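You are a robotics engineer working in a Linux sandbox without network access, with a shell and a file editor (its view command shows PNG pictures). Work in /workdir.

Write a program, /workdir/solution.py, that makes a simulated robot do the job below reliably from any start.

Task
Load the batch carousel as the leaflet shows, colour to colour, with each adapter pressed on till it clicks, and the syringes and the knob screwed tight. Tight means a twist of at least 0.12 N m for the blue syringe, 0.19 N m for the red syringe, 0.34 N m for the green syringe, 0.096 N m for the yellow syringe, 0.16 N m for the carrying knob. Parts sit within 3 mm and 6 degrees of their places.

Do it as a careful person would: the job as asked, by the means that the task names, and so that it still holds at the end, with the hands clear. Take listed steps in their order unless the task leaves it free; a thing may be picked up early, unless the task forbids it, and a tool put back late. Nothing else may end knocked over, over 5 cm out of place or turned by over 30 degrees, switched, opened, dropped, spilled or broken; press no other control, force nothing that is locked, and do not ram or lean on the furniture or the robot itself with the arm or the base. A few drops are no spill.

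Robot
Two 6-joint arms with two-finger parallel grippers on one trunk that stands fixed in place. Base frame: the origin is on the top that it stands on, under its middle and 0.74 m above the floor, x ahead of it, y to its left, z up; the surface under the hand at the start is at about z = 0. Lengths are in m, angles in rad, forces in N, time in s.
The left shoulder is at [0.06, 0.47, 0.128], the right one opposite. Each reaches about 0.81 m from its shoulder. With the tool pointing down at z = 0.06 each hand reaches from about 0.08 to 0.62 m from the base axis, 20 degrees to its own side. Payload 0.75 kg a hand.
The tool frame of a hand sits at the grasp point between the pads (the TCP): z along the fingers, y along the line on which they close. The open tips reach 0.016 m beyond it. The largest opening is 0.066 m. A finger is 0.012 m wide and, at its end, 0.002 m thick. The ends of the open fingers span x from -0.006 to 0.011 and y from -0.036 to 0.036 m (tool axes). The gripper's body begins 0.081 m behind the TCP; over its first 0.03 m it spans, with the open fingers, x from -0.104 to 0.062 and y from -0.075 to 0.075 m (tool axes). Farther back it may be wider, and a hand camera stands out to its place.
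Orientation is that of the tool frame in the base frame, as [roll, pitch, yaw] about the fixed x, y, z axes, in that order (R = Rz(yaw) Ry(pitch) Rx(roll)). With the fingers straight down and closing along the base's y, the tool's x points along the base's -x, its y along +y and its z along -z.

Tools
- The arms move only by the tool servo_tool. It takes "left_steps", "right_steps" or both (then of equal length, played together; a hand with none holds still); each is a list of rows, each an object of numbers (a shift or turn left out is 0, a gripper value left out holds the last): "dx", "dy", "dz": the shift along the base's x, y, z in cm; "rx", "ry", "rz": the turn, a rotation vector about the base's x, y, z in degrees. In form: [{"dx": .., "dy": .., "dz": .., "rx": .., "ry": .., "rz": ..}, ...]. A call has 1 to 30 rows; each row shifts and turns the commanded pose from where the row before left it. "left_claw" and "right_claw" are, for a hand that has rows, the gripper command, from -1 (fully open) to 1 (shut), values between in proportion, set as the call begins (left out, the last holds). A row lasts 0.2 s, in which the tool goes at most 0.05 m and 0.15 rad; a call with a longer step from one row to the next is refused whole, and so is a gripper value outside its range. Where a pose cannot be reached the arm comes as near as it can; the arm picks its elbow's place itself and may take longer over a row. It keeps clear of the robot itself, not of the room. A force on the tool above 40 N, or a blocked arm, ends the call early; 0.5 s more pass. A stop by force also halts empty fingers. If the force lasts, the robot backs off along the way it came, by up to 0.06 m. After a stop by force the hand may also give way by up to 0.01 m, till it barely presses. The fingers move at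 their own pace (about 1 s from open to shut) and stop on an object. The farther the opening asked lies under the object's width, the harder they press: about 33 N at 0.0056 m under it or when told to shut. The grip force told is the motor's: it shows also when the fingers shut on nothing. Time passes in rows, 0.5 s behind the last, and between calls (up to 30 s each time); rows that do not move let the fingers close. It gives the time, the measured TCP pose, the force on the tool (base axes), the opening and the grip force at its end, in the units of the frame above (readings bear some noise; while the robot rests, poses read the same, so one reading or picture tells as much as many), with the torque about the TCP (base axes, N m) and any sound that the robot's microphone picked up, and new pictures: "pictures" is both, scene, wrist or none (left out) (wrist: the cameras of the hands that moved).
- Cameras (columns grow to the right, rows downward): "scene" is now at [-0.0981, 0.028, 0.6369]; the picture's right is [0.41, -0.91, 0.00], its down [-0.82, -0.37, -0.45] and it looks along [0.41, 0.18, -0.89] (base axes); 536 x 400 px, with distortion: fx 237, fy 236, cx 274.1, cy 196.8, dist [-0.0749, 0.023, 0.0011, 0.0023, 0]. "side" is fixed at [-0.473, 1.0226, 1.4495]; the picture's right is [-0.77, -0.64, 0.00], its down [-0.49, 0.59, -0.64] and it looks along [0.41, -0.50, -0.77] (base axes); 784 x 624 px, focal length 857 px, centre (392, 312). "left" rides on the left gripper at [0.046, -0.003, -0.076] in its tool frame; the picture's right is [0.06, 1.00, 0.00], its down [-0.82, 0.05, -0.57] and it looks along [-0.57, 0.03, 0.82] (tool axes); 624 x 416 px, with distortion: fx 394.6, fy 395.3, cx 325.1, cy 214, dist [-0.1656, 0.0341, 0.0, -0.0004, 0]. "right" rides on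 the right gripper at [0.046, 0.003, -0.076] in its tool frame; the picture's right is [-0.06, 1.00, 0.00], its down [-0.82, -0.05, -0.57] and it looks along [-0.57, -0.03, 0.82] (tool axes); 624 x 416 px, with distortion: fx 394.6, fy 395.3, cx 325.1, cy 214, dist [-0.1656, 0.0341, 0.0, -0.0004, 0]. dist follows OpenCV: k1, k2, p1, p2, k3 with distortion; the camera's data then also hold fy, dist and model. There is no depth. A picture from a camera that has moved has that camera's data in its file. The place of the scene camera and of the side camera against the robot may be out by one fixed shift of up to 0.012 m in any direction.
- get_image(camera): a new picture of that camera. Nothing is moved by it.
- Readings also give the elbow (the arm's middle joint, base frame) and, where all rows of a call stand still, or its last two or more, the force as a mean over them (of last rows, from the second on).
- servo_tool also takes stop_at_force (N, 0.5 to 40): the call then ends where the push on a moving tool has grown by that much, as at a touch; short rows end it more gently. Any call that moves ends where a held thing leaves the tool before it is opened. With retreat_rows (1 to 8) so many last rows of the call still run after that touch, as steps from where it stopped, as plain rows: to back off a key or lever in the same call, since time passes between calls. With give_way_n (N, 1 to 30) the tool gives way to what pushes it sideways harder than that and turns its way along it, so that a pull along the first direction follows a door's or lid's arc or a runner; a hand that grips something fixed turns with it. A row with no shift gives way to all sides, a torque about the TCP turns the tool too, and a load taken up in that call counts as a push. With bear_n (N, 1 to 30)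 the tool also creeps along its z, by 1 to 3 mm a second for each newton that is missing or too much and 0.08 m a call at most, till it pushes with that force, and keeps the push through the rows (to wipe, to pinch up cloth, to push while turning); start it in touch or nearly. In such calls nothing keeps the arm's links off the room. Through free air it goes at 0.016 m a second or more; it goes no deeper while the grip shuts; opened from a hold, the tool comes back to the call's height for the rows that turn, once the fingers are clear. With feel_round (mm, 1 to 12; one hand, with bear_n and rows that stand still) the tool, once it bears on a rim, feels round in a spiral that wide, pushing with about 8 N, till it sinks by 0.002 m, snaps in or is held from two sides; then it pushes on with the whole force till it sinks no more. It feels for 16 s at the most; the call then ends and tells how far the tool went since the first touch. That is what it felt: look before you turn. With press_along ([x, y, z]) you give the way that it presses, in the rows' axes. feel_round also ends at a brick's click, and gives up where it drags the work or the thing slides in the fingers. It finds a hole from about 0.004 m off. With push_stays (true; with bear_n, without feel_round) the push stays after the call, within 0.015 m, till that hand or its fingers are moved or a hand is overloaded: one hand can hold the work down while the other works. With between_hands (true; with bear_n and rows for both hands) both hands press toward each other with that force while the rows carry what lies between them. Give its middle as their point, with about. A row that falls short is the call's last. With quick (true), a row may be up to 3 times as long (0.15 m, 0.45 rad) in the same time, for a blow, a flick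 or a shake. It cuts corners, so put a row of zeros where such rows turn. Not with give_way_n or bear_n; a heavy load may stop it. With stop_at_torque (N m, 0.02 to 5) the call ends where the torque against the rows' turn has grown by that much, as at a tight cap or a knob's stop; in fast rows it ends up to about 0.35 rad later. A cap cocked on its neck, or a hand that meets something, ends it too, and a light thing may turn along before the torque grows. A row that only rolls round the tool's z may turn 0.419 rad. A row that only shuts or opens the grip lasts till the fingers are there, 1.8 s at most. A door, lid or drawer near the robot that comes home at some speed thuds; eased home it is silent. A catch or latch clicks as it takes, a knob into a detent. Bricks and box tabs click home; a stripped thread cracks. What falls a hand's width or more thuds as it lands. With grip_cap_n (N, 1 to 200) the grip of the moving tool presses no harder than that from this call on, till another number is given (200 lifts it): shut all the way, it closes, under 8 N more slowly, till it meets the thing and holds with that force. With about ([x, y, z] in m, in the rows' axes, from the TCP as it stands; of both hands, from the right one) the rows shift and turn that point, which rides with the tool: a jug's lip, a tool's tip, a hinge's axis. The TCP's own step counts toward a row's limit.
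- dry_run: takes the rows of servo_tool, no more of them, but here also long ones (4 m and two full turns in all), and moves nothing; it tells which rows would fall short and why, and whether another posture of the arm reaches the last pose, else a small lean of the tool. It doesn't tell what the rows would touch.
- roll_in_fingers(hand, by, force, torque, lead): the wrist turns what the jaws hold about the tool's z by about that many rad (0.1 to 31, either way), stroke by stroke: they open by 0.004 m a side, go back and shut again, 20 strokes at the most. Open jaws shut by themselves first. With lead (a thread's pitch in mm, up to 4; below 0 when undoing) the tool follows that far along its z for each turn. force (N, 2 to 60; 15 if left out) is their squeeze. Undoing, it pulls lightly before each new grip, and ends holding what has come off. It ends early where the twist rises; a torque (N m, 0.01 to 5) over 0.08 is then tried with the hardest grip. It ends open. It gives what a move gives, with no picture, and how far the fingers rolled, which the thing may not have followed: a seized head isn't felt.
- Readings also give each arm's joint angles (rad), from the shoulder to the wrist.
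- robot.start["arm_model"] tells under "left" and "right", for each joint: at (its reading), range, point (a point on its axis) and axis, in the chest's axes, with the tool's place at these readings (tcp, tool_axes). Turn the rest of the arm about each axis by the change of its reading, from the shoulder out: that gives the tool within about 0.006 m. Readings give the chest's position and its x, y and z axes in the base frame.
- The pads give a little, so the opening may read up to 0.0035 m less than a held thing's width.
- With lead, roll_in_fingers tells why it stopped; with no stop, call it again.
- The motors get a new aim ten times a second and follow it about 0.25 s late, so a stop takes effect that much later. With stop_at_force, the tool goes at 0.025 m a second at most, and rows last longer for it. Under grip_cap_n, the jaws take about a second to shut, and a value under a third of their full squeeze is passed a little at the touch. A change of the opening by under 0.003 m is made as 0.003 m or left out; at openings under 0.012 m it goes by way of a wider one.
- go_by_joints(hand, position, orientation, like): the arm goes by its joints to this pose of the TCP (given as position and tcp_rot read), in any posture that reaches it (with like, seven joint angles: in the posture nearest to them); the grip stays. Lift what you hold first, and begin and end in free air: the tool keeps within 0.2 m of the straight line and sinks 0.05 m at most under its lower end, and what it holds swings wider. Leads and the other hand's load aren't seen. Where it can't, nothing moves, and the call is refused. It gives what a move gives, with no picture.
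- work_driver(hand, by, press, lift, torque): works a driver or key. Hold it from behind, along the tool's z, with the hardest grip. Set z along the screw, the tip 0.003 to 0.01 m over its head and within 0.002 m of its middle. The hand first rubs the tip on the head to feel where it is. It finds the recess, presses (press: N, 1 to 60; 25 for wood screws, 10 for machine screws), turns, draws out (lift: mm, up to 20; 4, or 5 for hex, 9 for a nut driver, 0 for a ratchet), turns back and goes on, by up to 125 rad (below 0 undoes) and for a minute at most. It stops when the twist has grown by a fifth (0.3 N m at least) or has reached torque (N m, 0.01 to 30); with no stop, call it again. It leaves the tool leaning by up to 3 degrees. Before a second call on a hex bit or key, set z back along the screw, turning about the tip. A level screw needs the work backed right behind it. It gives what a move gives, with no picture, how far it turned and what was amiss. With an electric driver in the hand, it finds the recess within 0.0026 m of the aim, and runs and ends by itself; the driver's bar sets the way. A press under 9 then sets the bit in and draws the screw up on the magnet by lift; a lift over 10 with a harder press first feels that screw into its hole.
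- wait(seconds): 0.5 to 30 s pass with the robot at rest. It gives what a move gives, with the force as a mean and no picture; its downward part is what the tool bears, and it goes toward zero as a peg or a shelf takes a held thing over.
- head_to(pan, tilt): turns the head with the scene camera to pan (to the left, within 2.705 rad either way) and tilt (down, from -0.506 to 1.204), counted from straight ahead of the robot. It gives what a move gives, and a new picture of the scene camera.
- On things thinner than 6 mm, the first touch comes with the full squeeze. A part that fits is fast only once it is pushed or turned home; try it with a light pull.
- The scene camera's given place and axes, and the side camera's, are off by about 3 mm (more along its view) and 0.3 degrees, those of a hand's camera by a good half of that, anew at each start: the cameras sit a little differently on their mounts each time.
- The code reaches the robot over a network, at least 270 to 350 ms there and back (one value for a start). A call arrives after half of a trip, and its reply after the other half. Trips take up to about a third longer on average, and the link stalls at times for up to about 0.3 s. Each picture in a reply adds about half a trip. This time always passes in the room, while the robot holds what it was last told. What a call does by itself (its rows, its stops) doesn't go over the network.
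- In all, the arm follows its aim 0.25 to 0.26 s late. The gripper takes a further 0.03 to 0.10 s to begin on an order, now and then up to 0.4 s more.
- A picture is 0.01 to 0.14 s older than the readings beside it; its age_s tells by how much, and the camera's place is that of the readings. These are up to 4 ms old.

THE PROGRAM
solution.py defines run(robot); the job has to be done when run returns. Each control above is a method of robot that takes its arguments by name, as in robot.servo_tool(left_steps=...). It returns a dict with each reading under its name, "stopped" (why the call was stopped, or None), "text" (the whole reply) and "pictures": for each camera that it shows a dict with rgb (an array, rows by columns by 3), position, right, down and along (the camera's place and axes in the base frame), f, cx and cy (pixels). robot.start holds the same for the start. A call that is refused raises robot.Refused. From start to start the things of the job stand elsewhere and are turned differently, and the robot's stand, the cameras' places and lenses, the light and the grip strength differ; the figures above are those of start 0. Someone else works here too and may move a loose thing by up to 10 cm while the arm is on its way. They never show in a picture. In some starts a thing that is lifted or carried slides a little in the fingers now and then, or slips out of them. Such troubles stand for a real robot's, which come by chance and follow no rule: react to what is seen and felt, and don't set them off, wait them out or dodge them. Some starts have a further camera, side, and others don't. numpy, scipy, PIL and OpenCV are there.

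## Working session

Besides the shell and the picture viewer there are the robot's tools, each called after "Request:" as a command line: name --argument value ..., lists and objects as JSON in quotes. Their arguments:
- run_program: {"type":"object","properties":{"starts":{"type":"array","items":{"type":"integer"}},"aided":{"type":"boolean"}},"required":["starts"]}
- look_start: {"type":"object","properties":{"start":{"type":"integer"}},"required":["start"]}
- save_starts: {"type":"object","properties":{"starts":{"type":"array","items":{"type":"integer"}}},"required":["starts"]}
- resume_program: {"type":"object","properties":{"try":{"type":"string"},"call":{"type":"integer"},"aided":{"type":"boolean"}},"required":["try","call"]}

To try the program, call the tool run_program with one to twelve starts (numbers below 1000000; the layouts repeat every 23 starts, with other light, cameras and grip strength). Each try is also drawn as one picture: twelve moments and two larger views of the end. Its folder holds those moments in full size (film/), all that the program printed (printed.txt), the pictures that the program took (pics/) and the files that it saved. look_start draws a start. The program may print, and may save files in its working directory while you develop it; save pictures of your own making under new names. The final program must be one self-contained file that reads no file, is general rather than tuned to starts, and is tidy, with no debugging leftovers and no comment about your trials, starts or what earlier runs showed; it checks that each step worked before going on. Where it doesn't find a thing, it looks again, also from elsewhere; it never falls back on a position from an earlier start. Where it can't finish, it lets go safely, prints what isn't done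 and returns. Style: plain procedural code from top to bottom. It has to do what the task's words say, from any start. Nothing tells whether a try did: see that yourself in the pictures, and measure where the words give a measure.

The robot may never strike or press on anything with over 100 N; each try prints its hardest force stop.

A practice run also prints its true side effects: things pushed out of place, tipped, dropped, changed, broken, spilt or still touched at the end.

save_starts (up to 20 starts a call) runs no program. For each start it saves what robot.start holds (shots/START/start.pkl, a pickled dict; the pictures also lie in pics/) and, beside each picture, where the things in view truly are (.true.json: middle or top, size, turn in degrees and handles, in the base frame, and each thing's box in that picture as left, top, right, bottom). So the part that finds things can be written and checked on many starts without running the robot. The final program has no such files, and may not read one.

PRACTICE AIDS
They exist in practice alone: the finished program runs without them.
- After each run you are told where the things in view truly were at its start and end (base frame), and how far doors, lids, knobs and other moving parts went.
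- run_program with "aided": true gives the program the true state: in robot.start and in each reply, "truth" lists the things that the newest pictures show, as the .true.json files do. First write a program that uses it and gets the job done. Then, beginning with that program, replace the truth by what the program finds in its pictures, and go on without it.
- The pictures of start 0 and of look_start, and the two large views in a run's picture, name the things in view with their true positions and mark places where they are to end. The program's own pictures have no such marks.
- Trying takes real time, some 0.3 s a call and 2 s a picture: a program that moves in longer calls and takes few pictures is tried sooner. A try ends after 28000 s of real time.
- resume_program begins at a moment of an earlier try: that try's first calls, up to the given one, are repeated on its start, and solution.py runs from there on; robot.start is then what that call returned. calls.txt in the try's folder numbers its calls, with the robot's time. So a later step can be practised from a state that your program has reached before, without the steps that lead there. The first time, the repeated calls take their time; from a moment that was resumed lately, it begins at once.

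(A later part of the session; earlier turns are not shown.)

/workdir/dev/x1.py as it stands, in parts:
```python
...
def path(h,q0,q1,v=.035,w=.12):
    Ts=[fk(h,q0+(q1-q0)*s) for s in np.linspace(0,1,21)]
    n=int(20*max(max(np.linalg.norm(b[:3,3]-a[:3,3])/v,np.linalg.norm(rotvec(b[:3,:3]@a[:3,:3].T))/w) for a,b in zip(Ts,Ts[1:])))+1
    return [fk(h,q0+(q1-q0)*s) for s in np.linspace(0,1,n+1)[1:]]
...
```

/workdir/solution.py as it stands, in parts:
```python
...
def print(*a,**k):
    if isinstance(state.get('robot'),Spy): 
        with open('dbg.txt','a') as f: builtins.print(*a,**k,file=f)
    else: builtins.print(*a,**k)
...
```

Request:
run_program --starts '[46,47,49,51,53,54,57,58,60,62,64,65]' --aided true

```text
start 46: the program ran to its end; ended at 2382 s after 1056 calls; force stops 0; side effects: none; picture: runs/036_start46/film.png
truly, at the start (base frame, m): batch carousel middle [0.281, 0.2, 0.024], turned -86.0 degrees; blue vial cup middle [0.13, 0.257, 0.012], turned 11.0 degrees; blue vial middle [0.273, 0.368, 0.029], turned 28.0 degrees; red vial cup middle [0.29, 0.434, 0.012], turned 121.0 degrees; red vial middle [0.117, 0.338, 0.029], turned 58.0 degrees; green vial cup middle [0.365, 0.427, 0.012], turned -92.0 degrees; green vial middle [0.429, 0.188, 0.029], turned -177.0 degrees; yellow vial cup middle [0.201, 0.383, 0.012], turned 151.0 degrees; yellow vial middle [0.428, 0.458, 0.029], turned 85.0 degrees; blue vial adapter middle [0.361, 0.018, 0.015], turned 75.0 degrees; blue syringe middle [0.121, 0.017, 0.009], turned 30.0 degrees; red vial adapter middle [0.443, 0.135, 0.015], turned 169.0 degrees; red syringe middle [0.256, -0.144, 0.009], turned 76.0 degrees; green vial adapter middle [0.284, 0.026,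 0.015], turned -8.0 degrees; green syringe middle [0.216, 0.005, 0.009], turned -6.0 degrees; yellow vial adapter middle [0.103, 0.181, 0.015], turned 83.0 degrees
truly, at the end (base frame, m): batch carousel middle [0.279, 0.2, 0.024], turned -87.0 degrees; blue vial cup middle [0.23, 0.244, 0.03], turned 33.0 degrees; blue vial middle [0.229, 0.243, 0.052], turned -164.0 degrees; red vial cup middle [0.323, 0.249, 0.03], turned -53.0 degrees; red vial middle [0.323, 0.249, 0.052], turned 115.0 degrees; green vial cup middle [0.328, 0.156, 0.03], turned 83.0 degrees; green vial middle [0.327, 0.156, 0.052], turned 78.0 degrees; yellow vial cup middle [0.235, 0.15, 0.03], turned -151.0 degrees; yellow vial middle [0.235, 0.15, 0.052], turned 54.0 degrees; blue vial adapter middle [0.229, 0.243, 0.085], turned -83.0 degrees; blue syringe middle [0.229, 0.244, 0.142], turned 129.0 degrees; red vial adapter middle [0.323, 0.249, 0.085], turned -153.0 degrees; red syringe middle [0.322, 0.25, 0.142], turned 61.0 degrees; green vial adapter middle [0.327, 0.156, 0.085], turned -88.0 degrees; green syringe middle [0.326, 0.157, 0.142], turned -3.0 degrees; yellow vial adapter middle [0.234, 0.15, 0.085], turned 117.0 degrees
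left over [] cpu 136 MB 210 troubles ['439 the green adapter stands on the rim', '448 the green adapter stands on the rim', '460 the green adapter stands on the rim', '471 the green adapter stands on the rim', '613 the green syringe stands on the rim']

start 47: the program ran to its end; ended at 2171 s after 930 calls; force stops 0; side effects: tc syringe yellow is still touched; picture: runs/036_start47/film.png
truly, at the start (base frame, m): batch carousel middle [0.326, 0.23, 0.024], turned -92.0 degrees; blue vial cup middle [0.379, 0.42, 0.012], turned -120.0 degrees; blue vial middle [0.487, 0.518, 0.029], turned -133.0 degrees; red vial cup middle [0.351, 0.503, 0.012], turned -33.0 degrees; red vial middle [0.491, 0.417, 0.029], turned 173.0 degrees; green vial cup middle [0.235, 0.518, 0.012], turned -13.0 degrees; green vial middle [0.478, 0.315, 0.029], turned -23.0 degrees; yellow vial cup middle [0.268, 0.405, 0.012], turned 152.0 degrees; yellow vial middle [0.138, 0.281, 0.029], turned 42.0 degrees; blue vial adapter middle [0.221, 0.072, 0.015], turned -53.0 degrees; blue syringe middle [0.353, 0.027, 0.009], turned 60.0 degrees; red vial adapter middle [0.253, 0.02, 0.015], turned -3.0 degrees; red syringe middle [0.375, 0.08, 0.009], turned 87.0 degrees; green vial adapter middle [0.158, 0.151, 0.015], turned 143.0 degrees; green syringe middle [0.448, -0.006, 0.017], turned 176.0 degrees; yellow vial adapter middle [0.122, 0.0, 0.015], turned 148.0 degrees
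truly, at the end (base frame, m): batch carousel middle [0.331, 0.23, 0.024], turned -96.0 degrees; blue vial cup middle [0.29, 0.28, 0.03], turned -154.0 degrees; blue vial middle [0.29, 0.281, 0.052], turned -172.0 degrees; red vial cup middle [0.383, 0.272, 0.03], turned -136.0 degrees; red vial middle [0.384, 0.271, 0.052], turned 126.0 degrees; green vial cup middle [0.374, 0.178, 0.03], turned 62.0 degrees; green vial middle [0.375, 0.179, 0.052], turned 50.0 degrees; yellow vial cup middle [0.281, 0.187, 0.03], turned 174.0 degrees; yellow vial middle [0.282, 0.187, 0.052], turned 131.0 degrees; blue vial adapter middle [0.29, 0.28, 0.086], turned -42.0 degrees; blue syringe middle [0.353, 0.027, 0.009], turned 60.0 degrees; red vial adapter middle [0.383, 0.271, 0.085], turned 25.0 degrees; red syringe middle [0.382, 0.272, 0.142], turned -135.0 degrees; green vial adapter middle [0.375, 0.179, 0.085], turned -84.0 degrees; green syringe middle [0.374, 0.179, 0.142], turned -83.0 degrees; yellow vial adapter middle [0.282, 0.187, 0.085], turned -108.0 degrees
lution.py", line 1934, in load_carousel
    do_step(step)
    ~~~~~~~^^^^^^
  File "solution.py", line 1898, in do_step
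    recover()
    ~~~~~~~^^
  File "solution.py", line 1879, in recover
    attempt(get_clear, hand)
    ~~~~~~~^^^^^^^^^^^^^^^^^
  File "solution.py", line 2015, in attempt
    if len(state["troubles"])>state.get("most",16): raise KeyError("too many troubles")
                                                    ^^^^^^^^^^^^^^^^^^^^^^^^^^^^^^^^^^^
KeyError: 'too many troubles'

left over ['yellow syringe', 'blue syringe'] cpu 141 MB 180 troubles ['98 the knob stands on the rim', '107 the knob stands on the rim', '119 the knob stands on the rim', '476 the green adapter stands on the rim', '485 the green adapter stands on the rim', '494 the green adapter stands on the rim', '504 the green adapter stands on the rim', '536 the red adapter stands on the rim', '609 the blue adapter stands on the rim', '873 the left hand does not see the yellow syringe in the right hand', '881 the left hand does not see the yellow syringe in the right hand', '889 the left hand does not see the yellow syringe in the right hand', '897 the left hand does not see the yellow syringe in the right hand', '905 the left hand does not see the yellow syringe in the right hand', '913 the left hand does not see the yellow syringe in the right hand', '921 the left hand does not see the yellow syringe in the right hand', '929 the left hand does not see the yellow syringe in the right hand']

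start 49: the program ran to its end; ended at 3304 s after 1472 calls; force stops 0; side effects: none; picture: runs/036_start49/film.png
truly, at the start (base frame, m): batch carousel middle [0.386, 0.284, 0.024], turned 172.0 degrees; blue vial cup middle [0.393, 0.543, 0.012], turned 26.0 degrees; blue vial middle [0.199, 0.425, 0.029], turned 95.0 degrees; red vial cup middle [0.216, 0.255, 0.012], turned 173.0 degrees; red vial middle [0.13, 0.287, 0.029], turned 147.0 degrees; green vial cup middle [0.588, 0.53, 0.012], turned -178.0 degrees; green vial middle [0.352, 0.47, 0.029], turned -65.0 degrees; yellow vial cup middle [0.25, 0.494, 0.012], turned -121.0 degrees; yellow vial middle [0.475, 0.466, 0.029], turned -61.0 degrees; blue vial adapter middle [0.315, 0.092, 0.015], turned 18.0 degrees; blue syringe middle [0.394, -0.06, 0.009], turned 41.0 degrees; red vial adapter middle [0.371, -0.117, 0.015], turned -95.0 degrees; red syringe middle [0.335, -0.031, 0.009], turned -177.0 degrees; green vial adapter middle [0.263, 0.041, 0.015], turned -158.0 degrees; green syringe middle [0.234, -0.073, 0.009], turned 44.0 degrees; yellow vial adapter middle [0.082, 0.069, 0.015], turned 138.0 degrees
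truly, at the end (base frame, m): batch carousel middle [0.386, 0.284, 0.024], turned 172.0 degrees; blue vial cup middle [0.393, 0.543, 0.012], turned 26.0 degrees; blue vial middle [0.199, 0.425, 0.029], turned 95.0 degrees; red vial cup middle [0.216, 0.255, 0.012], turned 173.0 degrees; red vial middle [0.13, 0.287, 0.029], turned 147.0 degrees; green vial cup middle [0.588, 0.53, 0.012], turned -178.0 degrees; green vial middle [0.352, 0.47, 0.029], turned -65.0 degrees; yellow vial cup middle [0.25, 0.494, 0.012], turned -121.0 degrees; yellow vial middle [0.475, 0.466, 0.029], turned -61.0 degrees; blue vial adapter middle [0.315, 0.092, 0.015], turned 18.0 degrees; blue syringe middle [0.394, -0.06, 0.009], turned 41.0 degrees; red vial adapter middle [0.371, -0.117, 0.015], turned -95.0 degrees; red syringe middle [0.335, -0.031, 0.009], turned -177.0 degrees; green vial adapter middle [0.263, 0.041, 0.015], turned -158.0 degrees; green syringe middle [0.234, -0.073, 0.009], turned 44.0 degrees; yellow vial adapter middle [0.082, 0.069, 0.015], turned 138.0 degrees
  File "solution.py", line 1176, in look_everywhere
    yield snap(hand)
          ~~~~^^^^^^
  File "solution.py", line 642, in snap
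    view = make_view(ask("get_image", camera=hand)["pictures"][hand])
                     ~~~^^^^^^^^^^^^^^^^^^^^^^^^^^
  File "solution.py", line 2019, in ask
    if state['reading'].get('time',0)>state.get('longest',3300): raise KeyError('too long')
                                                                 ^^^^^^^^^^^^^^^^^^^^^^^^^^
KeyError: 'too long'

left over ['knob', 'yellow cup', 'green cup', 'red cup', 'blue cup', 'yellow vial', 'green vial', 'red vial', 'blue vial', 'yellow adapter', 'green adapter', 'red adapter', 'blue adapter', 'yellow syringe', 'green syringe', 'red syringe', 'blue syringe'] cpu 334 MB 183 troubles ['272 the knob could not be approached', '528 the knob could not be approached', '784 the knob could not be approached', '968 the knob could not be approached', '1188 the knob could not be approached', '1444 the knob could not be approached']

start 51: the program ran to its end; ended at 2986 s after 1660 calls; force stops 0; side effects: none; picture: runs/036_start51/film.png
truly, at the start (base frame, m): batch carousel middle [0.34, 0.19, 0.024], turned -90.0 degrees; blue vial cup middle [0.145, 0.209, 0.012], turned -176.0 degrees; blue vial middle [0.504, 0.335, 0.029], turned -79.0 degrees; red vial cup middle [0.346, 0.335, 0.012], turned 13.0 degrees; red vial middle [0.482, 0.17, 0.029], turned 180.0 degrees; green vial cup middle [0.422, 0.482, 0.012], turned -172.0 degrees; green vial middle [0.43, 0.352, 0.029], turned 33.0 degrees; yellow vial cup middle [0.303, 0.447, 0.012], turned 95.0 degrees; yellow vial middle [0.265, 0.375, 0.029], turned -48.0 degrees; blue vial adapter middle [0.543, -0.058, 0.015], turned -56.0 degrees; blue syringe middle [0.543, -0.207, 0.009], turned -52.0 degrees; red vial adapter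 middle [0.135, 0.053, 0.015], turned -177.0 degrees; red syringe middle [0.337, -0.081, 0.009], turned -87.0 degrees; green vial adapter middle [0.292, -0.023, 0.015], turned -100.0 degrees; green syringe middle [0.257, 0.052, 0.009], turned -81.0 degrees; yellow vial adapter middle [0.408, -0.079, 0.015], turned 50.0 degrees
truly, at the end (base frame, m): batch carousel middle [0.341, 0.189, 0.024], turned -92.0 degrees; blue vial cup middle [0.295, 0.238, 0.03], turned -148.0 degrees; blue vial middle [0.295, 0.237, 0.052], turned 118.0 degrees; red vial cup middle [0.388, 0.234, 0.03], turned -115.0 degrees; red vial middle [0.388, 0.234, 0.052], turned -166.0 degrees; green vial cup middle [0.386, 0.141, 0.03], turned -83.0 degrees; green vial middle [0.386, 0.14, 0.052], turned 179.0 degrees; yellow vial cup middle [0.293, 0.144, 0.03], turned 144.0 degrees; yellow vial middle [0.294, 0.143, 0.052], turned -91.0 degrees; blue vial adapter middle [0.295, 0.237, 0.085], turned -145.0 degrees; blue syringe middle [0.295, 0.237, 0.142], turned 139.0 degrees; red vial adapter middle [0.388, 0.234, 0.085], turned -129.0 degrees; red syringe middle [0.389, 0.234, 0.142], turned 55.0 degrees; green vial adapter middle [0.385, 0.14, 0.085], turned 102.0 degrees; green syringe middle [0.385, 0.14, 0.142], turned 2.0 degrees; yellow vial adapter middle [0.294, 0.143, 0.085], turned 97.0 degrees
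left over [] cpu 147 MB 198 troubles ['87 the knob could not be approached', '284 the knob stands on the rim', '292 the knob stands on the rim', '333 the knob stands on the rim', '380 the knob stands on the rim', '421 the knob stands on the rim', '754 the green adapter stands on the rim', '763 the green adapter stands on the rim', '799 the red adapter stands on the rim', '952 no way to grip the yellow adapter', '1152 the green syringe stands on the rim', '1163 the green syringe stands on the rim', '1170 the green syringe stands on the rim']

start 53: the program ran to its end; ended at 3289 s after 2311 calls; force stops 0; side effects: none; picture: runs/036_start53/film.png
truly, at the start (base frame, m): batch carousel middle [0.308, 0.211, 0.024], turned -100.0 degrees; blue vial cup middle [0.485, 0.334, 0.012], turned 53.0 degrees; blue vial middle [0.423, 0.421, 0.029], turned 99.0 degrees; red vial cup middle [0.284, 0.543, 0.012], turned 110.0 degrees; red vial middle [0.464, 0.249, 0.029], turned -149.0 degrees; green vial cup middle [0.205, 0.519, 0.012], turned 120.0 degrees; green vial middle [0.483, 0.476, 0.029], turned 15.0 degrees; yellow vial cup middle [0.377, 0.495, 0.012], turned 108.0 degrees; yellow vial middle [0.222, 0.384, 0.029], turned -111.0 degrees; blue vial adapter middle [0.193, -0.081, 0.015], turned -51.0 degrees; blue syringe middle [0.456, -0.001, 0.057], turned -94.0 degrees; red vial adapter middle [0.497, -0.093, 0.015], turned -99.0 degrees; red syringe middle [0.476, 0.164, 0.009], turned -88.0 degrees; green vial adapter middle [0.566, -0.03, 0.015], turned 27.0 degrees; green syringe middle [0.415, 0.047, 0.013], turned 90.0 degrees; yellow vial adapter middle [0.411, 0.363, 0.015], turned -2.0 degrees
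truly, at the end (base frame, m): batch carousel middle [0.308, 0.211, 0.024], turned -100.0 degrees; blue vial cup middle [0.27, 0.265, 0.03], turned 10.0 degrees; blue vial middle [0.271, 0.265, 0.052], turned -107.0 degrees; red vial cup middle [0.362, 0.25, 0.03], turned -43.0 degrees; red vial middle [0.362, 0.249, 0.052], turned -176.0 degrees; green vial cup middle [0.345, 0.158, 0.03], turned -177.0 degrees; green vial middle [0.346, 0.158, 0.052], turned -112.0 degrees; yellow vial cup middle [0.254, 0.174, 0.03], turned 104.0 degrees; yellow vial middle [0.255, 0.173, 0.052], turned -151.0 degrees; blue vial adapter middle [0.271, 0.265, 0.085], turned 177.0 degrees; blue syringe middle [0.271, 0.265, 0.142], turned -42.0 degrees; red vial adapter middle [0.362, 0.249, 0.085], turned -34.0 degrees; red syringe middle [0.361, 0.249, 0.142], turned 53.0 degrees; green vial adapter middle [0.346, 0.158, 0.085], turned 20.0 degrees; green syringe middle [0.345, 0.158, 0.142], turned 92.0 degrees; yellow vial adapter middle [0.255, 0.174, 0.085], turned -46.0 degrees
left over [] cpu 165 MB 183 troubles ['251 the red cup has moved', '309 the red cup is not seen in its place', '486 the green adapter stands on the rim', '499 the green adapter stands on the rim', '511 the green adapter stands on the rim', '519 the green adapter stands on the rim', '530 the green adapter stands on the rim', '694 the red adapter stands on the rim', '1784 the green syringe could not be gripped as needed']

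start 54: the program ran to its end; ended at 3300 s after 3811 calls; force stops 0; side effects: none; picture: runs/036_start54/film.png
truly, at the start (base frame, m): batch carousel middle [0.329, 0.228, 0.024], turned -87.0 degrees; blue vial cup middle [0.187, 0.38, 0.012], turned -72.0 degrees; blue vial middle [0.456, 0.465, 0.029], turned 57.0 degrees; red vial cup middle [0.438, 0.391, 0.012], turned -62.0 degrees; red vial middle [0.393, 0.512, 0.029], turned 173.0 degrees; green vial cup middle [0.141, 0.201, 0.012], turned -113.0 degrees; green vial middle [0.498, 0.358, 0.029], turned -96.0 degrees; yellow vial cup middle [0.244, 0.553, 0.012], turned -173.0 degrees; yellow vial middle [0.367, 0.438, 0.029], turned -67.0 degrees; blue vial adapter middle [0.303, 0.038, 0.015], turned -19.0 degrees; blue syringe middle [0.473, 0.299, 0.009], turned -13.0 degrees; red vial adapter middle [0.252, 0.085, 0.015], turned 166.0 degrees; red syringe middle [0.158, 0.097, 0.009], turned -44.0 degrees; green vial adapter middle [0.251, 0.39, 0.015], turned 22.0 degrees; green syringe middle [0.446, -0.093, 0.009], turned 60.0 degrees; yellow vial adapter middle [0.374, 0.055, 0.015], turned -145.0 degrees
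truly, at the end (base frame, m): batch carousel middle [0.33, 0.232, 0.024], turned -86.0 degrees; blue vial cup middle [0.281, 0.276, 0.03], turned -83.0 degrees; blue vial middle [0.281, 0.275, 0.052], turned 12.0 degrees; red vial cup middle [0.374, 0.282, 0.03], turned -160.0 degrees; red vial middle [0.374, 0.281, 0.052], turned 44.0 degrees; green vial cup middle [0.38, 0.188, 0.03], turned 139.0 degrees; green vial middle [0.379, 0.188, 0.052], turned 111.0 degrees; yellow vial cup middle [0.287, 0.182, 0.03], turned -140.0 degrees; yellow vial middle [0.288, 0.181, 0.052], turned -18.0 degrees; blue vial adapter middle [0.281, 0.275, 0.086], turned -4.0 degrees; blue syringe middle [0.473, 0.299, 0.009], turned -12.0 degrees; red vial adapter middle [0.374, 0.281, 0.085], turned 99.0 degrees; red syringe middle [0.158, 0.097, 0.009], turned -44.0 degrees; green vial adapter middle [0.379, 0.188, 0.085], turned -132.0 degrees; green syringe middle [0.446, -0.093, 0.009], turned 60.0 degrees; yellow vial adapter middle [0.288, 0.181, 0.085], turned -48.0 degrees
 leave_in_place
    if not sits_right(snap("left"), part):
                      ~~~~^^^^^^^^
  File "solution.py", line 642, in snap
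    view = make_view(ask("get_image", camera=hand)["pictures"][hand])
                     ~~~^^^^^^^^^^^^^^^^^^^^^^^^^^
  File "solution.py", line 2019, in ask
    if state['reading'].get('time',0)>state.get('longest',3300): raise KeyError('too long')
                                                                 ^^^^^^^^^^^^^^^^^^^^^^^^^^
KeyError: 'too long'

left over ['blue adapter', 'yellow syringe', 'green syringe', 'red syringe', 'blue syringe'] cpu 212 MB 182 troubles ['1011 the knob could not be gripped as needed', '2009 the knob could not be gripped as needed', '3046 the knob could not be gripped as needed', '3186 the left arm was stopped: stopped in row 7 (left hand): the held ', '3286 the knob could not be approached', '3328 the knob stands on the rim', '3333 the knob has slid in the fingers', '3731 the red adapter stands on the rim', '3767 the yellow adapter stands on the rim', '3775 the yellow adapter stands on the rim']

start 57: the program ran to its end; ended at 2872 s after 1871 calls; force stops 0; side effects: none; picture: runs/036_start57/film.png
truly, at the start (base frame, m): batch carousel middle [0.278, 0.189, 0.024], turned 90.0 degrees; blue vial cup middle [0.414, 0.352, 0.012], turned 24.0 degrees; blue vial middle [0.453, 0.457, 0.029], turned -26.0 degrees; red vial cup middle [0.275, 0.019, 0.012], turned -52.0 degrees; red vial middle [0.233, 0.367, 0.029], turned 131.0 degrees; green vial cup middle [0.114, 0.307, 0.012], turned 56.0 degrees; green vial middle [0.316, 0.376, 0.029], turned 87.0 degrees; yellow vial cup middle [0.215, 0.445, 0.012], turned 40.0 degrees; yellow vial middle [0.049, 0.262, 0.029], turned 19.0 degrees; blue vial adapter middle [0.157, -0.129, 0.015], turned -9.0 degrees; blue syringe middle [0.171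, -0.003, 0.009], turned 30.0 degrees; red vial adapter middle [0.229, -0.122, 0.015], turned -39.0 degrees; red syringe middle [0.438, 0.182, 0.009], turned -144.0 degrees; green vial adapter middle [0.347, -0.096, 0.015], turned 34.0 degrees; green syringe middle [0.099, 0.138, 0.009], turned 81.0 degrees; yellow vial adapter middle [0.309, 0.326, 0.015], turned -20.0 degrees
truly, at the end (base frame, m): batch carousel middle [0.277, 0.189, 0.024], turned 90.0 degrees; blue vial cup middle [0.324, 0.142, 0.03], turned -114.0 degrees; blue vial middle [0.324, 0.141, 0.052], turned -157.0 degrees; red vial cup middle [0.23, 0.142, 0.03], turned 54.0 degrees; red vial middle [0.231, 0.142, 0.052], turned 106.0 degrees; green vial cup middle [0.231, 0.235, 0.03], turned 80.0 degrees; green vial middle [0.231, 0.236, 0.052], turned 51.0 degrees; yellow vial cup middle [0.324, 0.236, 0.03], turned -105.0 degrees; yellow vial middle [0.325, 0.236, 0.052], turned 103.0 degrees; blue vial adapter middle [0.324, 0.141, 0.085], turned -46.0 degrees; blue syringe middle [0.323, 0.142, 0.142], turned -7.0 degrees; red vial adapter middle [0.231, 0.142, 0.085], turned -25.0 degrees; red syringe middle [0.23, 0.142, 0.142], turned 31.0 degrees; green vial adapter middle [0.347, -0.096, 0.015], turned 34.0 degrees; green syringe middle [0.099, 0.138, 0.009], turned 81.0 degrees; yellow vial adapter middle [0.325, 0.236, 0.085], turned 5.0 degrees
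left over ['green adapter', 'green syringe'] cpu 165 MB 180 troubles ['80 the knob could not be approached', '445 the blue adapter stands on the rim', '528 the green adapter could not be approached', '544 the green adapter could not be approached', '560 the green adapter could not be approached', '576 the green adapter could not be approached', '592 the green adapter could not be approached', '608 the green adapter could not be approached', '624 the green adapter could not be approached', '640 the green adapter could not be approached', '1661 the red syringe could not be gripped as needed']

start 58: the program ran to its end; ended at 2543 s after 1914 calls; force stops 0; side effects: none; picture: runs/036_start58/film.png
truly, at the start (base frame, m): batch carousel middle [0.274, 0.194, 0.024], turned 86.0 degrees; blue vial cup middle [0.434, 0.247, 0.012], turned -87.0 degrees; blue vial middle [0.419, 0.44, 0.029], turned -79.0 degrees; red vial cup middle [0.32, 0.348, 0.012], turned 36.0 degrees; red vial middle [0.492, 0.463, 0.029], turned 150.0 degrees; green vial cup middle [0.291, 0.438, 0.012], turned 57.0 degrees; green vial middle [0.225, 0.371, 0.029], turned 46.0 degrees; yellow vial cup middle [0.098, 0.329, 0.012], turned 172.0 degrees; yellow vial middle [0.414, 0.351, 0.029], turned -174.0 degrees; blue vial adapter middle [0.187, -0.111, 0.015], turned 46.0 degrees; blue syringe middle [0.389, -0.159, 0.009], turned 54.0 degrees; red vial adapter middle [0.309, -0.027, 0.015], turned 179.0 degrees; red syringe middle [0.319, -0.152, 0.012], turned 26.0 degrees; green vial adapter middle [0.481, -0.146, 0.015], turned 23.0 degrees; green syringe middle [0.429, 0.148, 0.009], turned 71.0 degrees; yellow vial adapter middle [0.082, 0.159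, 0.015], turned -96.0 degrees
truly, at the end (base frame, m): batch carousel middle [0.274, 0.194, 0.024], turned 86.0 degrees; blue vial cup middle [0.318, 0.143, 0.03], turned 36.0 degrees; blue vial middle [0.318, 0.143, 0.052], turned 64.0 degrees; red vial cup middle [0.225, 0.15, 0.03], turned 65.0 degrees; red vial middle [0.224, 0.149, 0.052], turned 98.0 degrees; green vial cup middle [0.232, 0.243, 0.03], turned 5.0 degrees; green vial middle [0.232, 0.242, 0.052], turned 25.0 degrees; yellow vial cup middle [0.324, 0.237, 0.03], turned 111.0 degrees; yellow vial middle [0.324, 0.237, 0.052], turned -158.0 degrees; blue vial adapter middle [0.318, 0.143, 0.085], turned 9.0 degrees; blue syringe middle [0.317, 0.144, 0.142], turned 173.0 degrees; red vial adapter middle [0.224, 0.149, 0.085], turned -162.0 degrees; red syringe middle [0.224, 0.15, 0.142], turned -148.0 degrees; green vial adapter middle [0.128, 0.023, 0.015], turned -7.0 degrees; green syringe middle [0.429, 0.148, 0.009], turned 71.0 degrees; yellow vial adapter middle [0.324, 0.237, 0.085], turned -36.0 degrees
left over ['green adapter', 'green syringe'] cpu 127 MB 183 troubles ['85 the knob could not be approached', '128 the knob stands on the rim', '284 the blue cup has moved', '372 the blue cup is not seen in its place', '531 the blue adapter stands on the rim', '752 no way to grip the green adapter', '873 no way to grip the green adapter', '994 no way to grip the green adapter', '1115 no way to grip the green adapter', '1236 no way to grip the green adapter', '1357 no way to grip the green adapter', '1478 no way to grip the green adapter', '1599 no way to grip the green adapter']

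start 60: the program ran to its end; ended at 2352 s after 1138 calls; force stops 0; side effects: none; picture: runs/036_start60/film.png
truly, at the start (base frame, m): batch carousel middle [0.29, 0.19, 0.024], turned -90.0 degrees; blue vial cup middle [0.236, 0.372, 0.012], turned -4.0 degrees; blue vial middle [0.371, 0.478, 0.029], turned -131.0 degrees; red vial cup middle [0.151, 0.309, 0.012], turned -94.0 degrees; red vial middle [0.44, 0.395, 0.029], turned -117.0 degrees; green vial cup middle [0.338, 0.392, 0.012], turned -98.0 degrees; green vial middle [0.002, 0.321, 0.029], turned 17.0 degrees; yellow vial cup middle [0.227, 0.488, 0.012], turned -116.0 degrees; yellow vial middle [0.472, 0.466, 0.029], turned 80.0 degrees; blue vial adapter middle [0.429, 0.284, 0.015], turned 125.0 degrees; blue syringe middle [0.372, -0.115, 0.016], turned -102.0 degrees; red vial adapter middle [0.538, -0.171, 0.015], turned 70.0 degrees; red syringe middle [0.124, -0.151, 0.009], turned 171.0 degrees; green vial adapter middle [0.094, 0.167, 0.015], turned 84.0 degrees; green syringe middle [0.118, 0.062, 0.009], turned -116.0 degrees; yellow vial adapter middle [0.284, -0.005, 0.015], turned 50.0 degrees
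truly, at the end (base frame, m): batch carousel middle [0.288, 0.191, 0.024], turned -91.0 degrees; blue vial cup middle [0.242, 0.238, 0.03], turned -27.0 degrees; blue vial middle [0.241, 0.238, 0.052], turned 6.0 degrees; red vial cup middle [0.335, 0.236, 0.03], turned 173.0 degrees; red vial middle [0.336, 0.236, 0.052], turned -119.0 degrees; green vial cup middle [0.334, 0.143, 0.03], turned 68.0 degrees; green vial middle [0.334, 0.142, 0.052], turned -6.0 degrees; yellow vial cup middle [0.24, 0.145, 0.03], turned -102.0 degrees; yellow vial middle [0.239, 0.145, 0.052], turned 50.0 degrees; blue vial adapter middle [0.241, 0.237, 0.085], turned -9.0 degrees; blue syringe middle [0.241, 0.237, 0.142], turned 129.0 degrees; red vial adapter middle [0.336, 0.236, 0.085], turned 158.0 degrees; red syringe middle [0.335, 0.236, 0.142], turned 58.0 degrees; green vial adapter middle [0.334, 0.143, 0.085], turned 30.0 degrees; green syringe middle [0.333, 0.143, 0.142], turned 175.0 degrees; yellow vial adapter middle [0.239, 0.145, 0.085], turned 67.0 degrees
left over [] cpu 152 MB 183 troubles ['583 the red adapter stands on the rim', '1003 the blue syringe stands on the rim', '1013 the right hand does not see the blue syringe in the left hand', '1021 the right hand does not see the blue syringe in the left hand', '1029 the right hand does not see the blue syringe in the left hand']

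start 62: the program ran to its end; ended at 3303 s after 2776 calls; force stops 0; side effects: tc syringe blue is still touched; picture: runs/036_start62/film.png
truly, at the start (base frame, m): batch carousel middle [0.29, 0.19, 0.024], turned -90.0 degrees; blue vial cup middle [0.439, 0.202, 0.012], turned -92.0 degrees; blue vial middle [0.093, 0.233, 0.029], turned -170.0 degrees; red vial cup middle [0.127, 0.137, 0.012], turned -51.0 degrees; red vial middle [0.467, 0.463, 0.029], turned 17.0 degrees; green vial cup middle [0.143, 0.36, 0.012], turned 33.0 degrees; green vial middle [0.366, 0.398, 0.029], turned 130.0 degrees; yellow vial cup middle [0.433, 0.273, 0.012], turned -108.0 degrees; yellow vial middle [0.309, 0.356, 0.029], turned 28.0 degrees; blue vial adapter middle [0.243, -0.134, 0.015], turned -161.0 degrees; blue syringe middle [0.423, 0.143, 0.009], turned -162.0 degrees; red vial adapter middle [0.357, -0.08, 0.015], turned -38.0 degrees; red syringe middle [0.498, -0.136, 0.009], turned 162.0 degrees; green vial adapter middle [0.181, -0.075, 0.015], turned -160.0 degrees; green syringe middle [0.39, 0.053, 0.015], turned -17.0 degrees; yellow vial adapter middle [0.326, 0.017, 0.015], turned 108.0 degrees
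truly, at the end (base frame, m): batch carousel middle [0.29, 0.19, 0.024], turned -90.0 degrees; blue vial cup middle [0.244, 0.236, 0.03], turned 162.0 degrees; blue vial middle [0.243, 0.237, 0.052], turned -137.0 degrees; red vial cup middle [0.337, 0.236, 0.03], turned -122.0 degrees; red vial middle [0.338, 0.236, 0.052], turned -32.0 degrees; green vial cup middle [0.336, 0.143, 0.03], turned -97.0 degrees; green vial middle [0.336, 0.143, 0.052], turned 3.0 degrees; yellow vial cup middle [0.244, 0.144, 0.03], turned -34.0 degrees; yellow vial middle [0.245, 0.144, 0.052], turned 17.0 degrees; blue vial adapter middle [0.243, 0.237, 0.085], turned -133.0 degrees; blue syringe middle [0.144, 0.003, 0.069], turned 179.0 degrees; red vial adapter middle [0.338, 0.236, 0.085], turned 3.0 degrees; red syringe middle [0.337, 0.236, 0.142], turned -121.0 degrees; green vial adapter middle [0.335, 0.143, 0.085], turned 133.0 degrees; green syringe middle [0.335, 0.144, 0.142], turned -8.0 degrees; yellow vial adapter middle [0.245, 0.144, 0.085], turned 127.0 degrees
    ~~~~~~~~~~~~^^^^^^
  File "solution.py", line 1368, in look_at_load
    view = snap(hand)
  File "solution.py", line 642, in snap
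    view = make_view(ask("get_image", camera=hand)["pictures"][hand])
                     ~~~^^^^^^^^^^^^^^^^^^^^^^^^^^
  File "solution.py", line 2019, in ask
    if state['reading'].get('time',0)>state.get('longest',3300): raise KeyError('too long')
                                                                 ^^^^^^^^^^^^^^^^^^^^^^^^^^
KeyError: 'too long'

left over ['knob', 'blue syringe'] cpu 229 MB 196 troubles ['142 the right arm was stopped: stopped in row 6 (right hand): the held', '164 the knob could not be approached', '185 the knob could not be approached', '206 the knob could not be approached', '227 the knob could not be approached', '248 the knob could not be approached', '269 the knob could not be approached', '290 the knob could not be approached', '568 the yellow adapter stands on the rim', '577 the yellow adapter stands on the rim', '585 the yellow adapter stands on the rim', '598 the yellow adapter stands on the rim', '632 the red adapter stands on the rim', '915 the yellow syringe stands on the rim', '2028 the blue syringe could not be gripped as needed']

start 64: the program ran to its end; ended at 2763 s after 1281 calls; force stops 0; side effects: none; picture: runs/036_start64/film.png
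truly, at the start (base frame, m): batch carousel middle [0.34, 0.19, 0.024], turned -90.0 degrees; blue vial cup middle [0.367, 0.043, 0.012], turned -54.0 degrees; blue vial middle [0.247, 0.497, 0.029], turned 140.0 degrees; red vial cup middle [0.177, 0.223, 0.012], turned -149.0 degrees; red vial middle [0.488, 0.466, 0.029], turned -53.0 degrees; green vial cup middle [0.448, 0.367, 0.012], turned 61.0 degrees; green vial middle [0.383, 0.469, 0.029], turned 99.0 degrees; yellow vial cup middle [0.2, 0.383, 0.012], turned -122.0 degrees; yellow vial middle [0.338, 0.362, 0.029], turned -72.0 degrees; blue vial adapter middle [0.482, 0.266, 0.015], turned -35.0 degrees; blue syringe middle [0.376, -0.121, 0.009], turned -52.0 degrees; red vial adapter middle [0.48, 0.175, 0.015], turned -97.0 degrees; red syringe middle [0.243, -0.047, 0.009], turned -82.0 degrees; green vial adapter middle [0.236, -0.157, 0.015], turned 16.0 degrees; green syringe middle [0.55, -0.185, 0.009], turned 56.0 degrees; yellow vial adapter middle [0.266, 0.349, 0.015], turned -134.0 degrees
truly, at the end (base frame, m): batch carousel middle [0.34, 0.19, 0.024], turned -90.0 degrees; blue vial cup middle [0.293, 0.236, 0.03], turned -23.0 degrees; blue vial middle [0.293, 0.236, 0.052], turned -71.0 degrees; red vial cup middle [0.386, 0.236, 0.03], turned 136.0 degrees; red vial middle [0.387, 0.235, 0.052], turned -65.0 degrees; green vial cup middle [0.386, 0.143, 0.03], turned -73.0 degrees; green vial middle [0.385, 0.144, 0.052], turned -39.0 degrees; yellow vial cup middle [0.293, 0.143, 0.03], turned -83.0 degrees; yellow vial middle [0.294, 0.142, 0.052], turned -105.0 degrees; blue vial adapter middle [0.293, 0.236, 0.085], turned 143.0 degrees; blue syringe middle [0.293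, 0.236, 0.142], turned 134.0 degrees; red vial adapter middle [0.386, 0.236, 0.085], turned -79.0 degrees; red syringe middle [0.386, 0.236, 0.142], turned 63.0 degrees; green vial adapter middle [0.385, 0.144, 0.085], turned -48.0 degrees; green syringe middle [0.385, 0.144, 0.142], turned 178.0 degrees; yellow vial adapter middle [0.294, 0.143, 0.085], turned -143.0 degrees
left over [] cpu 134 MB 181 troubles ['576 no way to grip the green adapter', '627 the red adapter stands on the rim', '665 the blue adapter stands on the rim', '1124 the left hand does not see the blue syringe in the right hand', '1132 the left hand does not see the blue syringe in the right hand', '1140 the left hand does not see the blue syringe in the right hand', '1167 the blue syringe has slid in the fingers']

start 65: the program ran to its end; ended at 3301 s after 3425 calls; force stops 0; side effects: tc adapter yellow is still touched; picture: runs/036_start65/film.png
truly, at the start (base frame, m): batch carousel middle [0.327, 0.212, 0.024], turned 84.0 degrees; blue vial cup middle [0.479, 0.305, 0.012], turned -103.0 degrees; blue vial middle [0.485, 0.156, 0.029], turned 116.0 degrees; red vial cup middle [0.519, 0.485, 0.012], turned 155.0 degrees; red vial middle [0.428, 0.441, 0.029], turned -164.0 degrees; green vial cup middle [0.338, 0.483, 0.012], turned 95.0 degrees; green vial middle [0.158, 0.359, 0.029], turned -41.0 degrees; yellow vial cup middle [0.222, 0.402, 0.012], turned -164.0 degrees; yellow vial middle [0.31, 0.378, 0.029], turned 140.0 degrees; blue vial adapter middle [0.582, -0.103, 0.015], turned -89.0 degrees; blue syringe middle [0.337, -0.027, 0.009], turned 124.0 degrees; red vial adapter middle [0.409, -0.149, 0.015], turned 122.0 degrees; red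 syringe middle [0.442, 0.021, 0.011], turned 166.0 degrees; green vial adapter middle [0.251, -0.014, 0.015], turned -118.0 degrees; green syringe middle [0.152, -0.044, 0.009], turned -2.0 degrees; yellow vial adapter middle [0.127, 0.274, 0.015], turned -15.0 degrees
truly, at the end (base frame, m): batch carousel middle [0.327, 0.211, 0.024], turned 85.0 degrees; blue vial cup middle [0.37, 0.16, 0.03], turned 7.0 degrees; blue vial middle [0.371, 0.16, 0.052], turned -119.0 degrees; red vial cup middle [0.277, 0.169, 0.03], turned 161.0 degrees; red vial middle [0.278, 0.169, 0.052], turned -134.0 degrees; green vial cup middle [0.286, 0.262, 0.03], turned 45.0 degrees; green vial middle [0.286, 0.263, 0.052], turned -36.0 degrees; yellow vial cup middle [0.379, 0.253, 0.03], turned 88.0 degrees; yellow vial middle [0.38, 0.252, 0.052], turned 20.0 degrees; blue vial adapter middle [0.371, 0.16, 0.086], turned 127.0 degrees; blue syringe middle [0.337, -0.027, 0.009], turned 124.0 degrees; red vial adapter middle [0.409, -0.149, 0.015], turned 122.0 degrees; red syringe middle [0.442, 0.021, 0.011], turned 166.0 degrees; green vial adapter middle [0.251, -0.014, 0.015], turned -118.0 degrees; green syringe middle [0.152, -0.044, 0.009], turned -2.0 degrees; yellow vial adapter middle [0.38, 0.251, 0.092], turned -66.0 degrees
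ad[-1], path[-1] + lead[-1], path[-1]])
    ~~~~^^^^^^^^^^^^^^^^^^^^^^^^^^^^^^^^^^^^^^^^^^^^^^^^^^^^^^^^^^^^^^^^^^^^^^^^^^^^^^^^
  File "solution.py", line 555, in play
    reply = ask("servo_tool", **{hand + "_steps": batch}, pictures="none", **options)
  File "solution.py", line 2019, in ask
    if state['reading'].get('time',0)>state.get('longest',3300): raise KeyError('too long')
                                                                 ^^^^^^^^^^^^^^^^^^^^^^^^^^
KeyError: 'too long'

left over ['yellow adapter', 'green adapter', 'red adapter', 'yellow syringe', 'green syringe', 'red syringe', 'blue syringe'] cpu 162 MB 182 troubles ['96 the knob could not be approached', '711 the knob could not be gripped as needed', '1402 the knob could not be gripped as needed', '2099 the knob could not be gripped as needed', '2784 the knob could not be gripped as needed', '2978 the knob stands on the rim', '2986 the knob stands on the rim', '3397 the yellow adapter stands on the rim', '3405 the yellow adapter stands on the rim', '3416 the yellow adapter stands on the rim', '3424 the yellow adapter stands on the rim']
```

```bash
cd /workdir; for d in runs/036*; do python3 - "$d" <<'E'
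import sys,os,time,glob
d=sys.argv[1]
t0=os.path.getmtime(d+'/solution.py'); t1=os.path.getmtime(d+'/printed.txt'); t2=os.path.getmtime(d+'/film')
L=open(d+'/calls.txt').read().strip().split('\n')
print(d[-7:],'real',round(t1-t0),'film',round(t2-t1),L[-1][:14],'pics',len(glob.glob(d+'/pics/*.png')),end=' | ')
E
done; echo; for s in 46 53 65; do echo == $s; grep -B3 "adapter stands on" runs/036_start$s/dbg.txt | grep -v "^--\|carousel\|errs\|stands" | cut -c1-100 | head -10; done; echo; cat runs/036*/dbg.txt | awk '/^(green|red|blue|yellow|knob) /{k=($1=="knob")?"knob":$2} /entered/{print k,$0}' | tr -d '[],' | awk '$1=="adapter"{printf "%s/%s ",$5,$8}'; echo; grep -h twists runs/036*/dbg.txt | cut -c10-150 | awk 'length($0)>75'
```

```text
start46 real 4824 film 132 1056 2381.7 s  pics 220 | start47 real 4277 film 117 930 2170.8 s w pics 209 | start49 real 5146 film 159 1472 3304.2 s  pics 693 | start51 real 6112 film 151 1660 2985.7 s  pics 299 | start53 real 6364 film 152 2311 3288.6 s  pics 269 | start54 real 6428 film 129 3811 3300.3 s  pics 247 | start57 real 5620 film 132 1871 2871.5 s  pics 258 | start58 real 5061 film 146 1914 2542.8 s  pics 218 | start60 real 4813 film 103 1138 2351.9 s  pics 236 | start62 real 6677 film 164 2776 3302.6 s  pics 326 | start64 real 5329 film 141 1281 2762.4 s  pics 244 | start65 real 6100 film 175 3425 3300.4 s  pics 229 | 
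== 46
   host [-0.6 -0.1  0.8] 0.63 71
   entered [1.8 1.3 7.7] [6.0, -6.8, 6.4] 
   host [-0.2 -0.1  0.4] 0.48 60
   entered [2.2 1.8 8.8] [-0.9, 0.0, 2.5] 
   host [ 0.7 -0.6  0.7] 0.88 58
   entered [2.2 0.5 8.5] [1.4, -0.3, 3.0] 
   host [ 0.8 -0.9  0.6] 0.44 54
   entered [2.4 0.6 8.3] [3.3, -4.1, 4.7] 
== 53
   host [-0.6 -1.2  0.9] 0.84 56
   entered [0.6 0.  8.1] [3.6, -3.4, 4.2] 
   host [-0.2 -0.1  0.5] 0.9 62
   entered [2.5 2.6 9.1] [2.9, -2.3, 8.9] 
   host [ 0.3  0.8 -0.6] 0.7 61
   entered [0.7 1.7 7.9] [-4.2, 4.9, 0.5] 
   host [-0.4  0.9 -0.1] 0.74 57
   entered [0.3 1.3 7.7] [3.6, -3.5, 4.9] 
   host [-1.   0.9  0.5] 0.91 55
   entered [-0.3  2.1  7.5] [6.0, -5.7, 4.6] 
== 65
   host [-0.9 -0.2  0.6] 0.98 63
   entered [-1.7 -1.2  7.6] [-2.7, 2.4, 2.5] 
   host [-1.3 -1.2  0.8] 0.96 55
   entered [-2.5 -2.6  7.9] [-0.5, 0.8, 4.7] 
   host [-1.3 -0.8  0.9] 0.95 55
   entered [-2.  -2.5  8.2] [-3.4, 2.8, 1.6] 
   host [-1.4 -1.   0.6] 0.97 58
   entered [-2.5 -2.3  8. ] [-8.3, 5.7, 0.1] 

7.7/6.4 8.8/2.5 8.5/3.0 8.3/4.7 7.1/2.8 7.4/3.6 7.1/4.1 6.7/3.6 9.5/5.6 7.5/0.9 9.4/7.2 7.8/3.3 7.1/3.1 7.8/3.7 7.4/5.4 7.3/3.0 7.7/5.1 7.3/5.2 8.1/4.4 8./6.0 7.3/6.2 7.6/1.7 7.4/6.0 7.2/2.9 7.4/7.6 8.1/4.2 9.1/8.9 7.9/0.5 7.7/4.9 7.5/4.6 7.1/6.6 7.9/1.4 7.1/5.8 7.2/3.2 7.3/3.2 7.1/6.8 7.6/3.0 6.8/3.4 7.5/2.7 7.5/2.2 7.5/1.1 7./4.5 7.8/4.3 7.5/4.3 6.9/6.1 7.4/4.2 7.7/3.8 7./5.0 7.5/4.8 7.3/5.3 7.3/3.6 7.3/1.7 7.5/4.2 7.4/3.0 6.7/4.9 7.4/5.4 7.8/2.7 8./4.0 7.5/2.8 8.2/3.9 7.1/1.3 7.6/2.5 7.2/4.0 7.3/1.3 7.3/5.0 7.8/4.9 7.5/0.4 7.7/0.1 6.8/7.1 7.4/3.0 7.3/5.1 7.6/2.5 7.9/4.7 8.2/1.6 8./0.1 
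 [0.0, 0.16, 0.35, 0.4, 0.41, 0.43, 0.36, 0.37, 0.2, 0.19, 0.31, 0.33, 0.39, 0.11, 0.3, 0.27, 0.33, 0.21, 0.21, 0.29, 0.33, 0.45, 0.44, 0.5, 
 [0.0, 0.06, 0.41, 0.42, 0.53, 0.52, 0.52, 0.51, 0.6] 0.0157 0.0273 snap 709
 [0.0, 0.01, 0.26, 0.34, 0.41, 0.46, 0.42, 0.41, 0.5, 0.37, 0.39, 0.39, 0.42, 0.48, 0.39, 0.37, 0.24, 0.27, 0.25, 0.36, 0.37, 0.39, 0.47, 0.4
 [0.0, 0.05, 0.15, 0.19, 0.18, 0.2, 0.23, 0.23, 0.3, 0.26, 0.32] 0.0279 0.0329  3491
 [0.0, 0.03, 0.29, 0.38, 0.36, 0.41, 0.39, 0.02, 0.32, 0.06, 0.19, 0.26, 0.14, 0.35, 0.33, 0.28, 0.3, 0.51, 0.32, 0.57] 0.0158 0.0252 snap 73
 [0.0, -0.1, 0.27, 0.43, 0.27, 0.42, 0.52, 0.53, 0.08, 0.31, 0.28, 0.24, 0.23, 0.26, 0.15, 0.15, 0.42, 0.36, 0.39, 0.4, 0.38, 0.63] 0.0158 0.
 [0.0, 0.13, 0.24, 0.21, 0.25, 0.4, 0.47, 0.51, 0.02, -0.01, 0.01, 0.2, 0.25, 0.17, 0.38, 0.37, 0.33, 0.33, 0.52, 0.37, 0.35, 0.55] 0.0158 0.
```

```bash
cd /workdir; for d in runs/036*; do echo -n "${d: -2} knob: "; awk '/^(green|red|blue|yellow|knob) /{k=($1=="knob")?"knob":$2} /entered|lowered/{if(k=="knob")print $0}' $d/dbg.txt | tr -d '[],' | awk '{printf "%s(%s %s %s F%s) ",substr($1,1,1),$2,$3,$4,$7}'; echo; done;  for d in runs/036*; do echo -n "${d: -2} syr: "; awk '/^(green|red|blue|yellow|knob) /{k=($1=="knob")?"knob":$2} /entered|threaded/{if(k=="syringe")print $0}' $d/dbg.txt | tr -d '[],' | awk '$4<12{printf "%s(%s %s %s F%s) ",substr($1,1,1),$2,$3,$4,$7}'; echo; done; grep -h -A1 "^   lifted" runs/036*/dbg.txt | grep lifted | awk '{printf "%s/%s ",$2,$3}'
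```

```text
46 knob: e(-0.2 0.3 9.6 F0.8) l(0.4 0.5 6.5 F4.2) 
47 knob: e(3. 2.7 13.2 F6.5) e(1.9 1.6 12.7 F3.4) e(1.7 1.9 12.6 F4.6) e(0.5 -0.1 8.5 F0.8) l(-0. -0.3 6.8 F2.7) 
49 knob: 
51 knob: e(2.7 1.7 12.8 F3.3) e(3. 0.7 12.8 F6.8) e(3. 2.2 12.6 F8.4) e(2.7 1.3 12.5 F7.7) e(2.7 1.5 12.7 F5.2) e(0.4 0.5 7.9 F0.2) l(-0.8 0.9 6.6 F1.8) 
53 knob: e(-0.4 -0.7 7.4 F-0.1) l(0.8 -0.4 6.5 F0.3) 
54 knob: e(1.3 1.2 12.9 F8.5) e(-0.4 -0. 8.1 F-0.1) l(-0.3 0.5 6.1 F3.7) 
57 knob: e(0.2 0.9 7. F-0.2) l(-0.4 0.5 6.7 F4.6) 
58 knob: e(-3.1 -2.2 12.6 F0.7) e(1.3 0.4 7.8 F0.0) l(0.2 0.4 6.5 F0.8) 
60 knob: e(-0.4 -0.3 9.4 F0.5) l(-0.2 1. 6.6 F3.3) 
62 knob: 
64 knob: e(-0.2 -0. 9.5 F0.7) l(0.3 0.8 6.4 F-0.4) 
65 knob: e(-1.1 -2.2 12.5 F9.0) e(-2.1 -1.7 12.8 F3.7) e(-1.1 -1. 10.5 F0.2) l(-0.4 0.8 6.6 F6.8) 
46 syr: e(2.1 1. 5.6 F9.5) e(0.8 0.7 5.4 F7.8) t(-0.4 -1.8 2.8 F4.5) e(2. 1.3 5. F5.4) t(0.8 1.1 2.7 F8.5) e(2.1 1.1 5.4 F7.3) t(0.5 0.9 2.7 F11.6) e(1.7 1.1 5.5 F3.2) t(-0.5 1.2 2.7 F8.2) e(-1. -0.7 11.8 F-6.0) 
47 syr: e(1.1 1.9 5. F6.6) t(0.2 -0.1 3.4 F0.6) e(0.9 1.5 5.4 F6.8) t(0. 0.9 3. F1.7) 
49 syr: 
51 syr: e(0.9 0.5 6.2 F-0.1) e(-0.1 -0.6 6.1 F-0.5) e(-0.1 -0. 5.7 F3.1) e(0.2 0.6 5.5 F5.9) t(-1.2 -0.6 3.5 F5.5) e(1. 1.4 5.4 F5.2) t(-0.2 1.2 3.4 F9.9) e(1.5 1.6 5.3 F7.5) t(-1. 2.2 2.8 F8.8) e(1.3 1.2 5.5 F4.9) t(0. 1.2 2.7 F9.1) e(-0.6 -0.8 11.7 F-2.0) 
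53 syr: e(0.7 1.4 5.2 F8.0) t(1.6 0.4 3.1 F1.5) e(0.3 1.7 5.1 F4.7) t(0.5 0.1 3.2 F5.8) e(-0.4 -0.1 11.8 F0.2) e(1.4 0.8 5.1 F6.3) t(0.1 2. 2.8 F9.6) e(-0. 1.4 5.3 F2.0) t(0.6 1.3 4.3 F9.0) e(-0.7 -0.8 9.5 F0.8) 
54 syr: 
57 syr: e(-1.1 -0.6 4.8 F-0.1) t(2.3 1. 3. F0.8) e(-1.8 -0.8 5.4 F6.4) t(-0.8 0.2 2.9 F4.7) e(-1.6 -0.8 4.8 F7.7) t(-1. -0.6 2.5 F8.4) 
58 syr: e(0.4 -0.7 5.2 F2.3) t(1.5 2.6 2.4 F0.1) e(-2.9 -1.3 5.4 F9.6) t(-0.5 -0.9 3. F9.5) e(-0.4 -1.2 5.5 F10.3) t(-0.9 -0.3 2.8 F11.3) 
60 syr: e(0.8 0.2 5.3 F1.0) t(-0.3 -0.9 3.5 F-0.3) e(1.7 0.6 5.6 F6.1) t(0.1 0.5 2.9 F11.8) e(2.4 1.4 5.2 F3.9) t(0.6 0.7 3.2 F9.8) e(1.4 0.4 5.2 F2.7) t(0.8 1. 2.7 F10.8) 
62 syr: e(1. 2.1 5.3 F3.6) t(0.1 1.1 3.5 F9.5) e(3.3 1.8 6.4 F8.1) e(1.9 0.4 5.3 F7.5) t(-0.7 0.2 3.5 F5.9) e(0.9 0.4 5.3 F4.5) t(0.1 -1.5 3.7 F0.8) 
64 syr: e(1. -0.6 5. F0.9) t(-0.4 -0.7 3.5 F-0.5) e(0.2 0.2 5.3 F6.3) t(0.8 0.5 3. F10.2) e(1.7 1. 5.4 F1.2) t(-0.6 1.7 3.4 F9.5) e(1.2 0.8 5.4 F0.4) t(0.8 0.8 2.8 F5.3) 
65 syr: 
0.68/0.03 0.89/0.08 0.91/0.25 0.68/0.09 0.73/0.02 0.76/0.26 0.29/0.04 0.83/0.28 0.78/0.17 0.71/0.06 0.92/0.05 0.83/0.3 0.76/0.28 0.7/0.02 0.26/0.14 0.83/0.15 0.88/0.22 0.79/0.02 0.88/0.05 0.94/0.28 0.74/0.06 0.93/0.13 0.93/0.26 0.87/0.03 0.81/0.05 0.92/0.24 0.89/0.25 0.36/0.0 0.78/0.02 0.93/0.1 0.73/0.03 
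```

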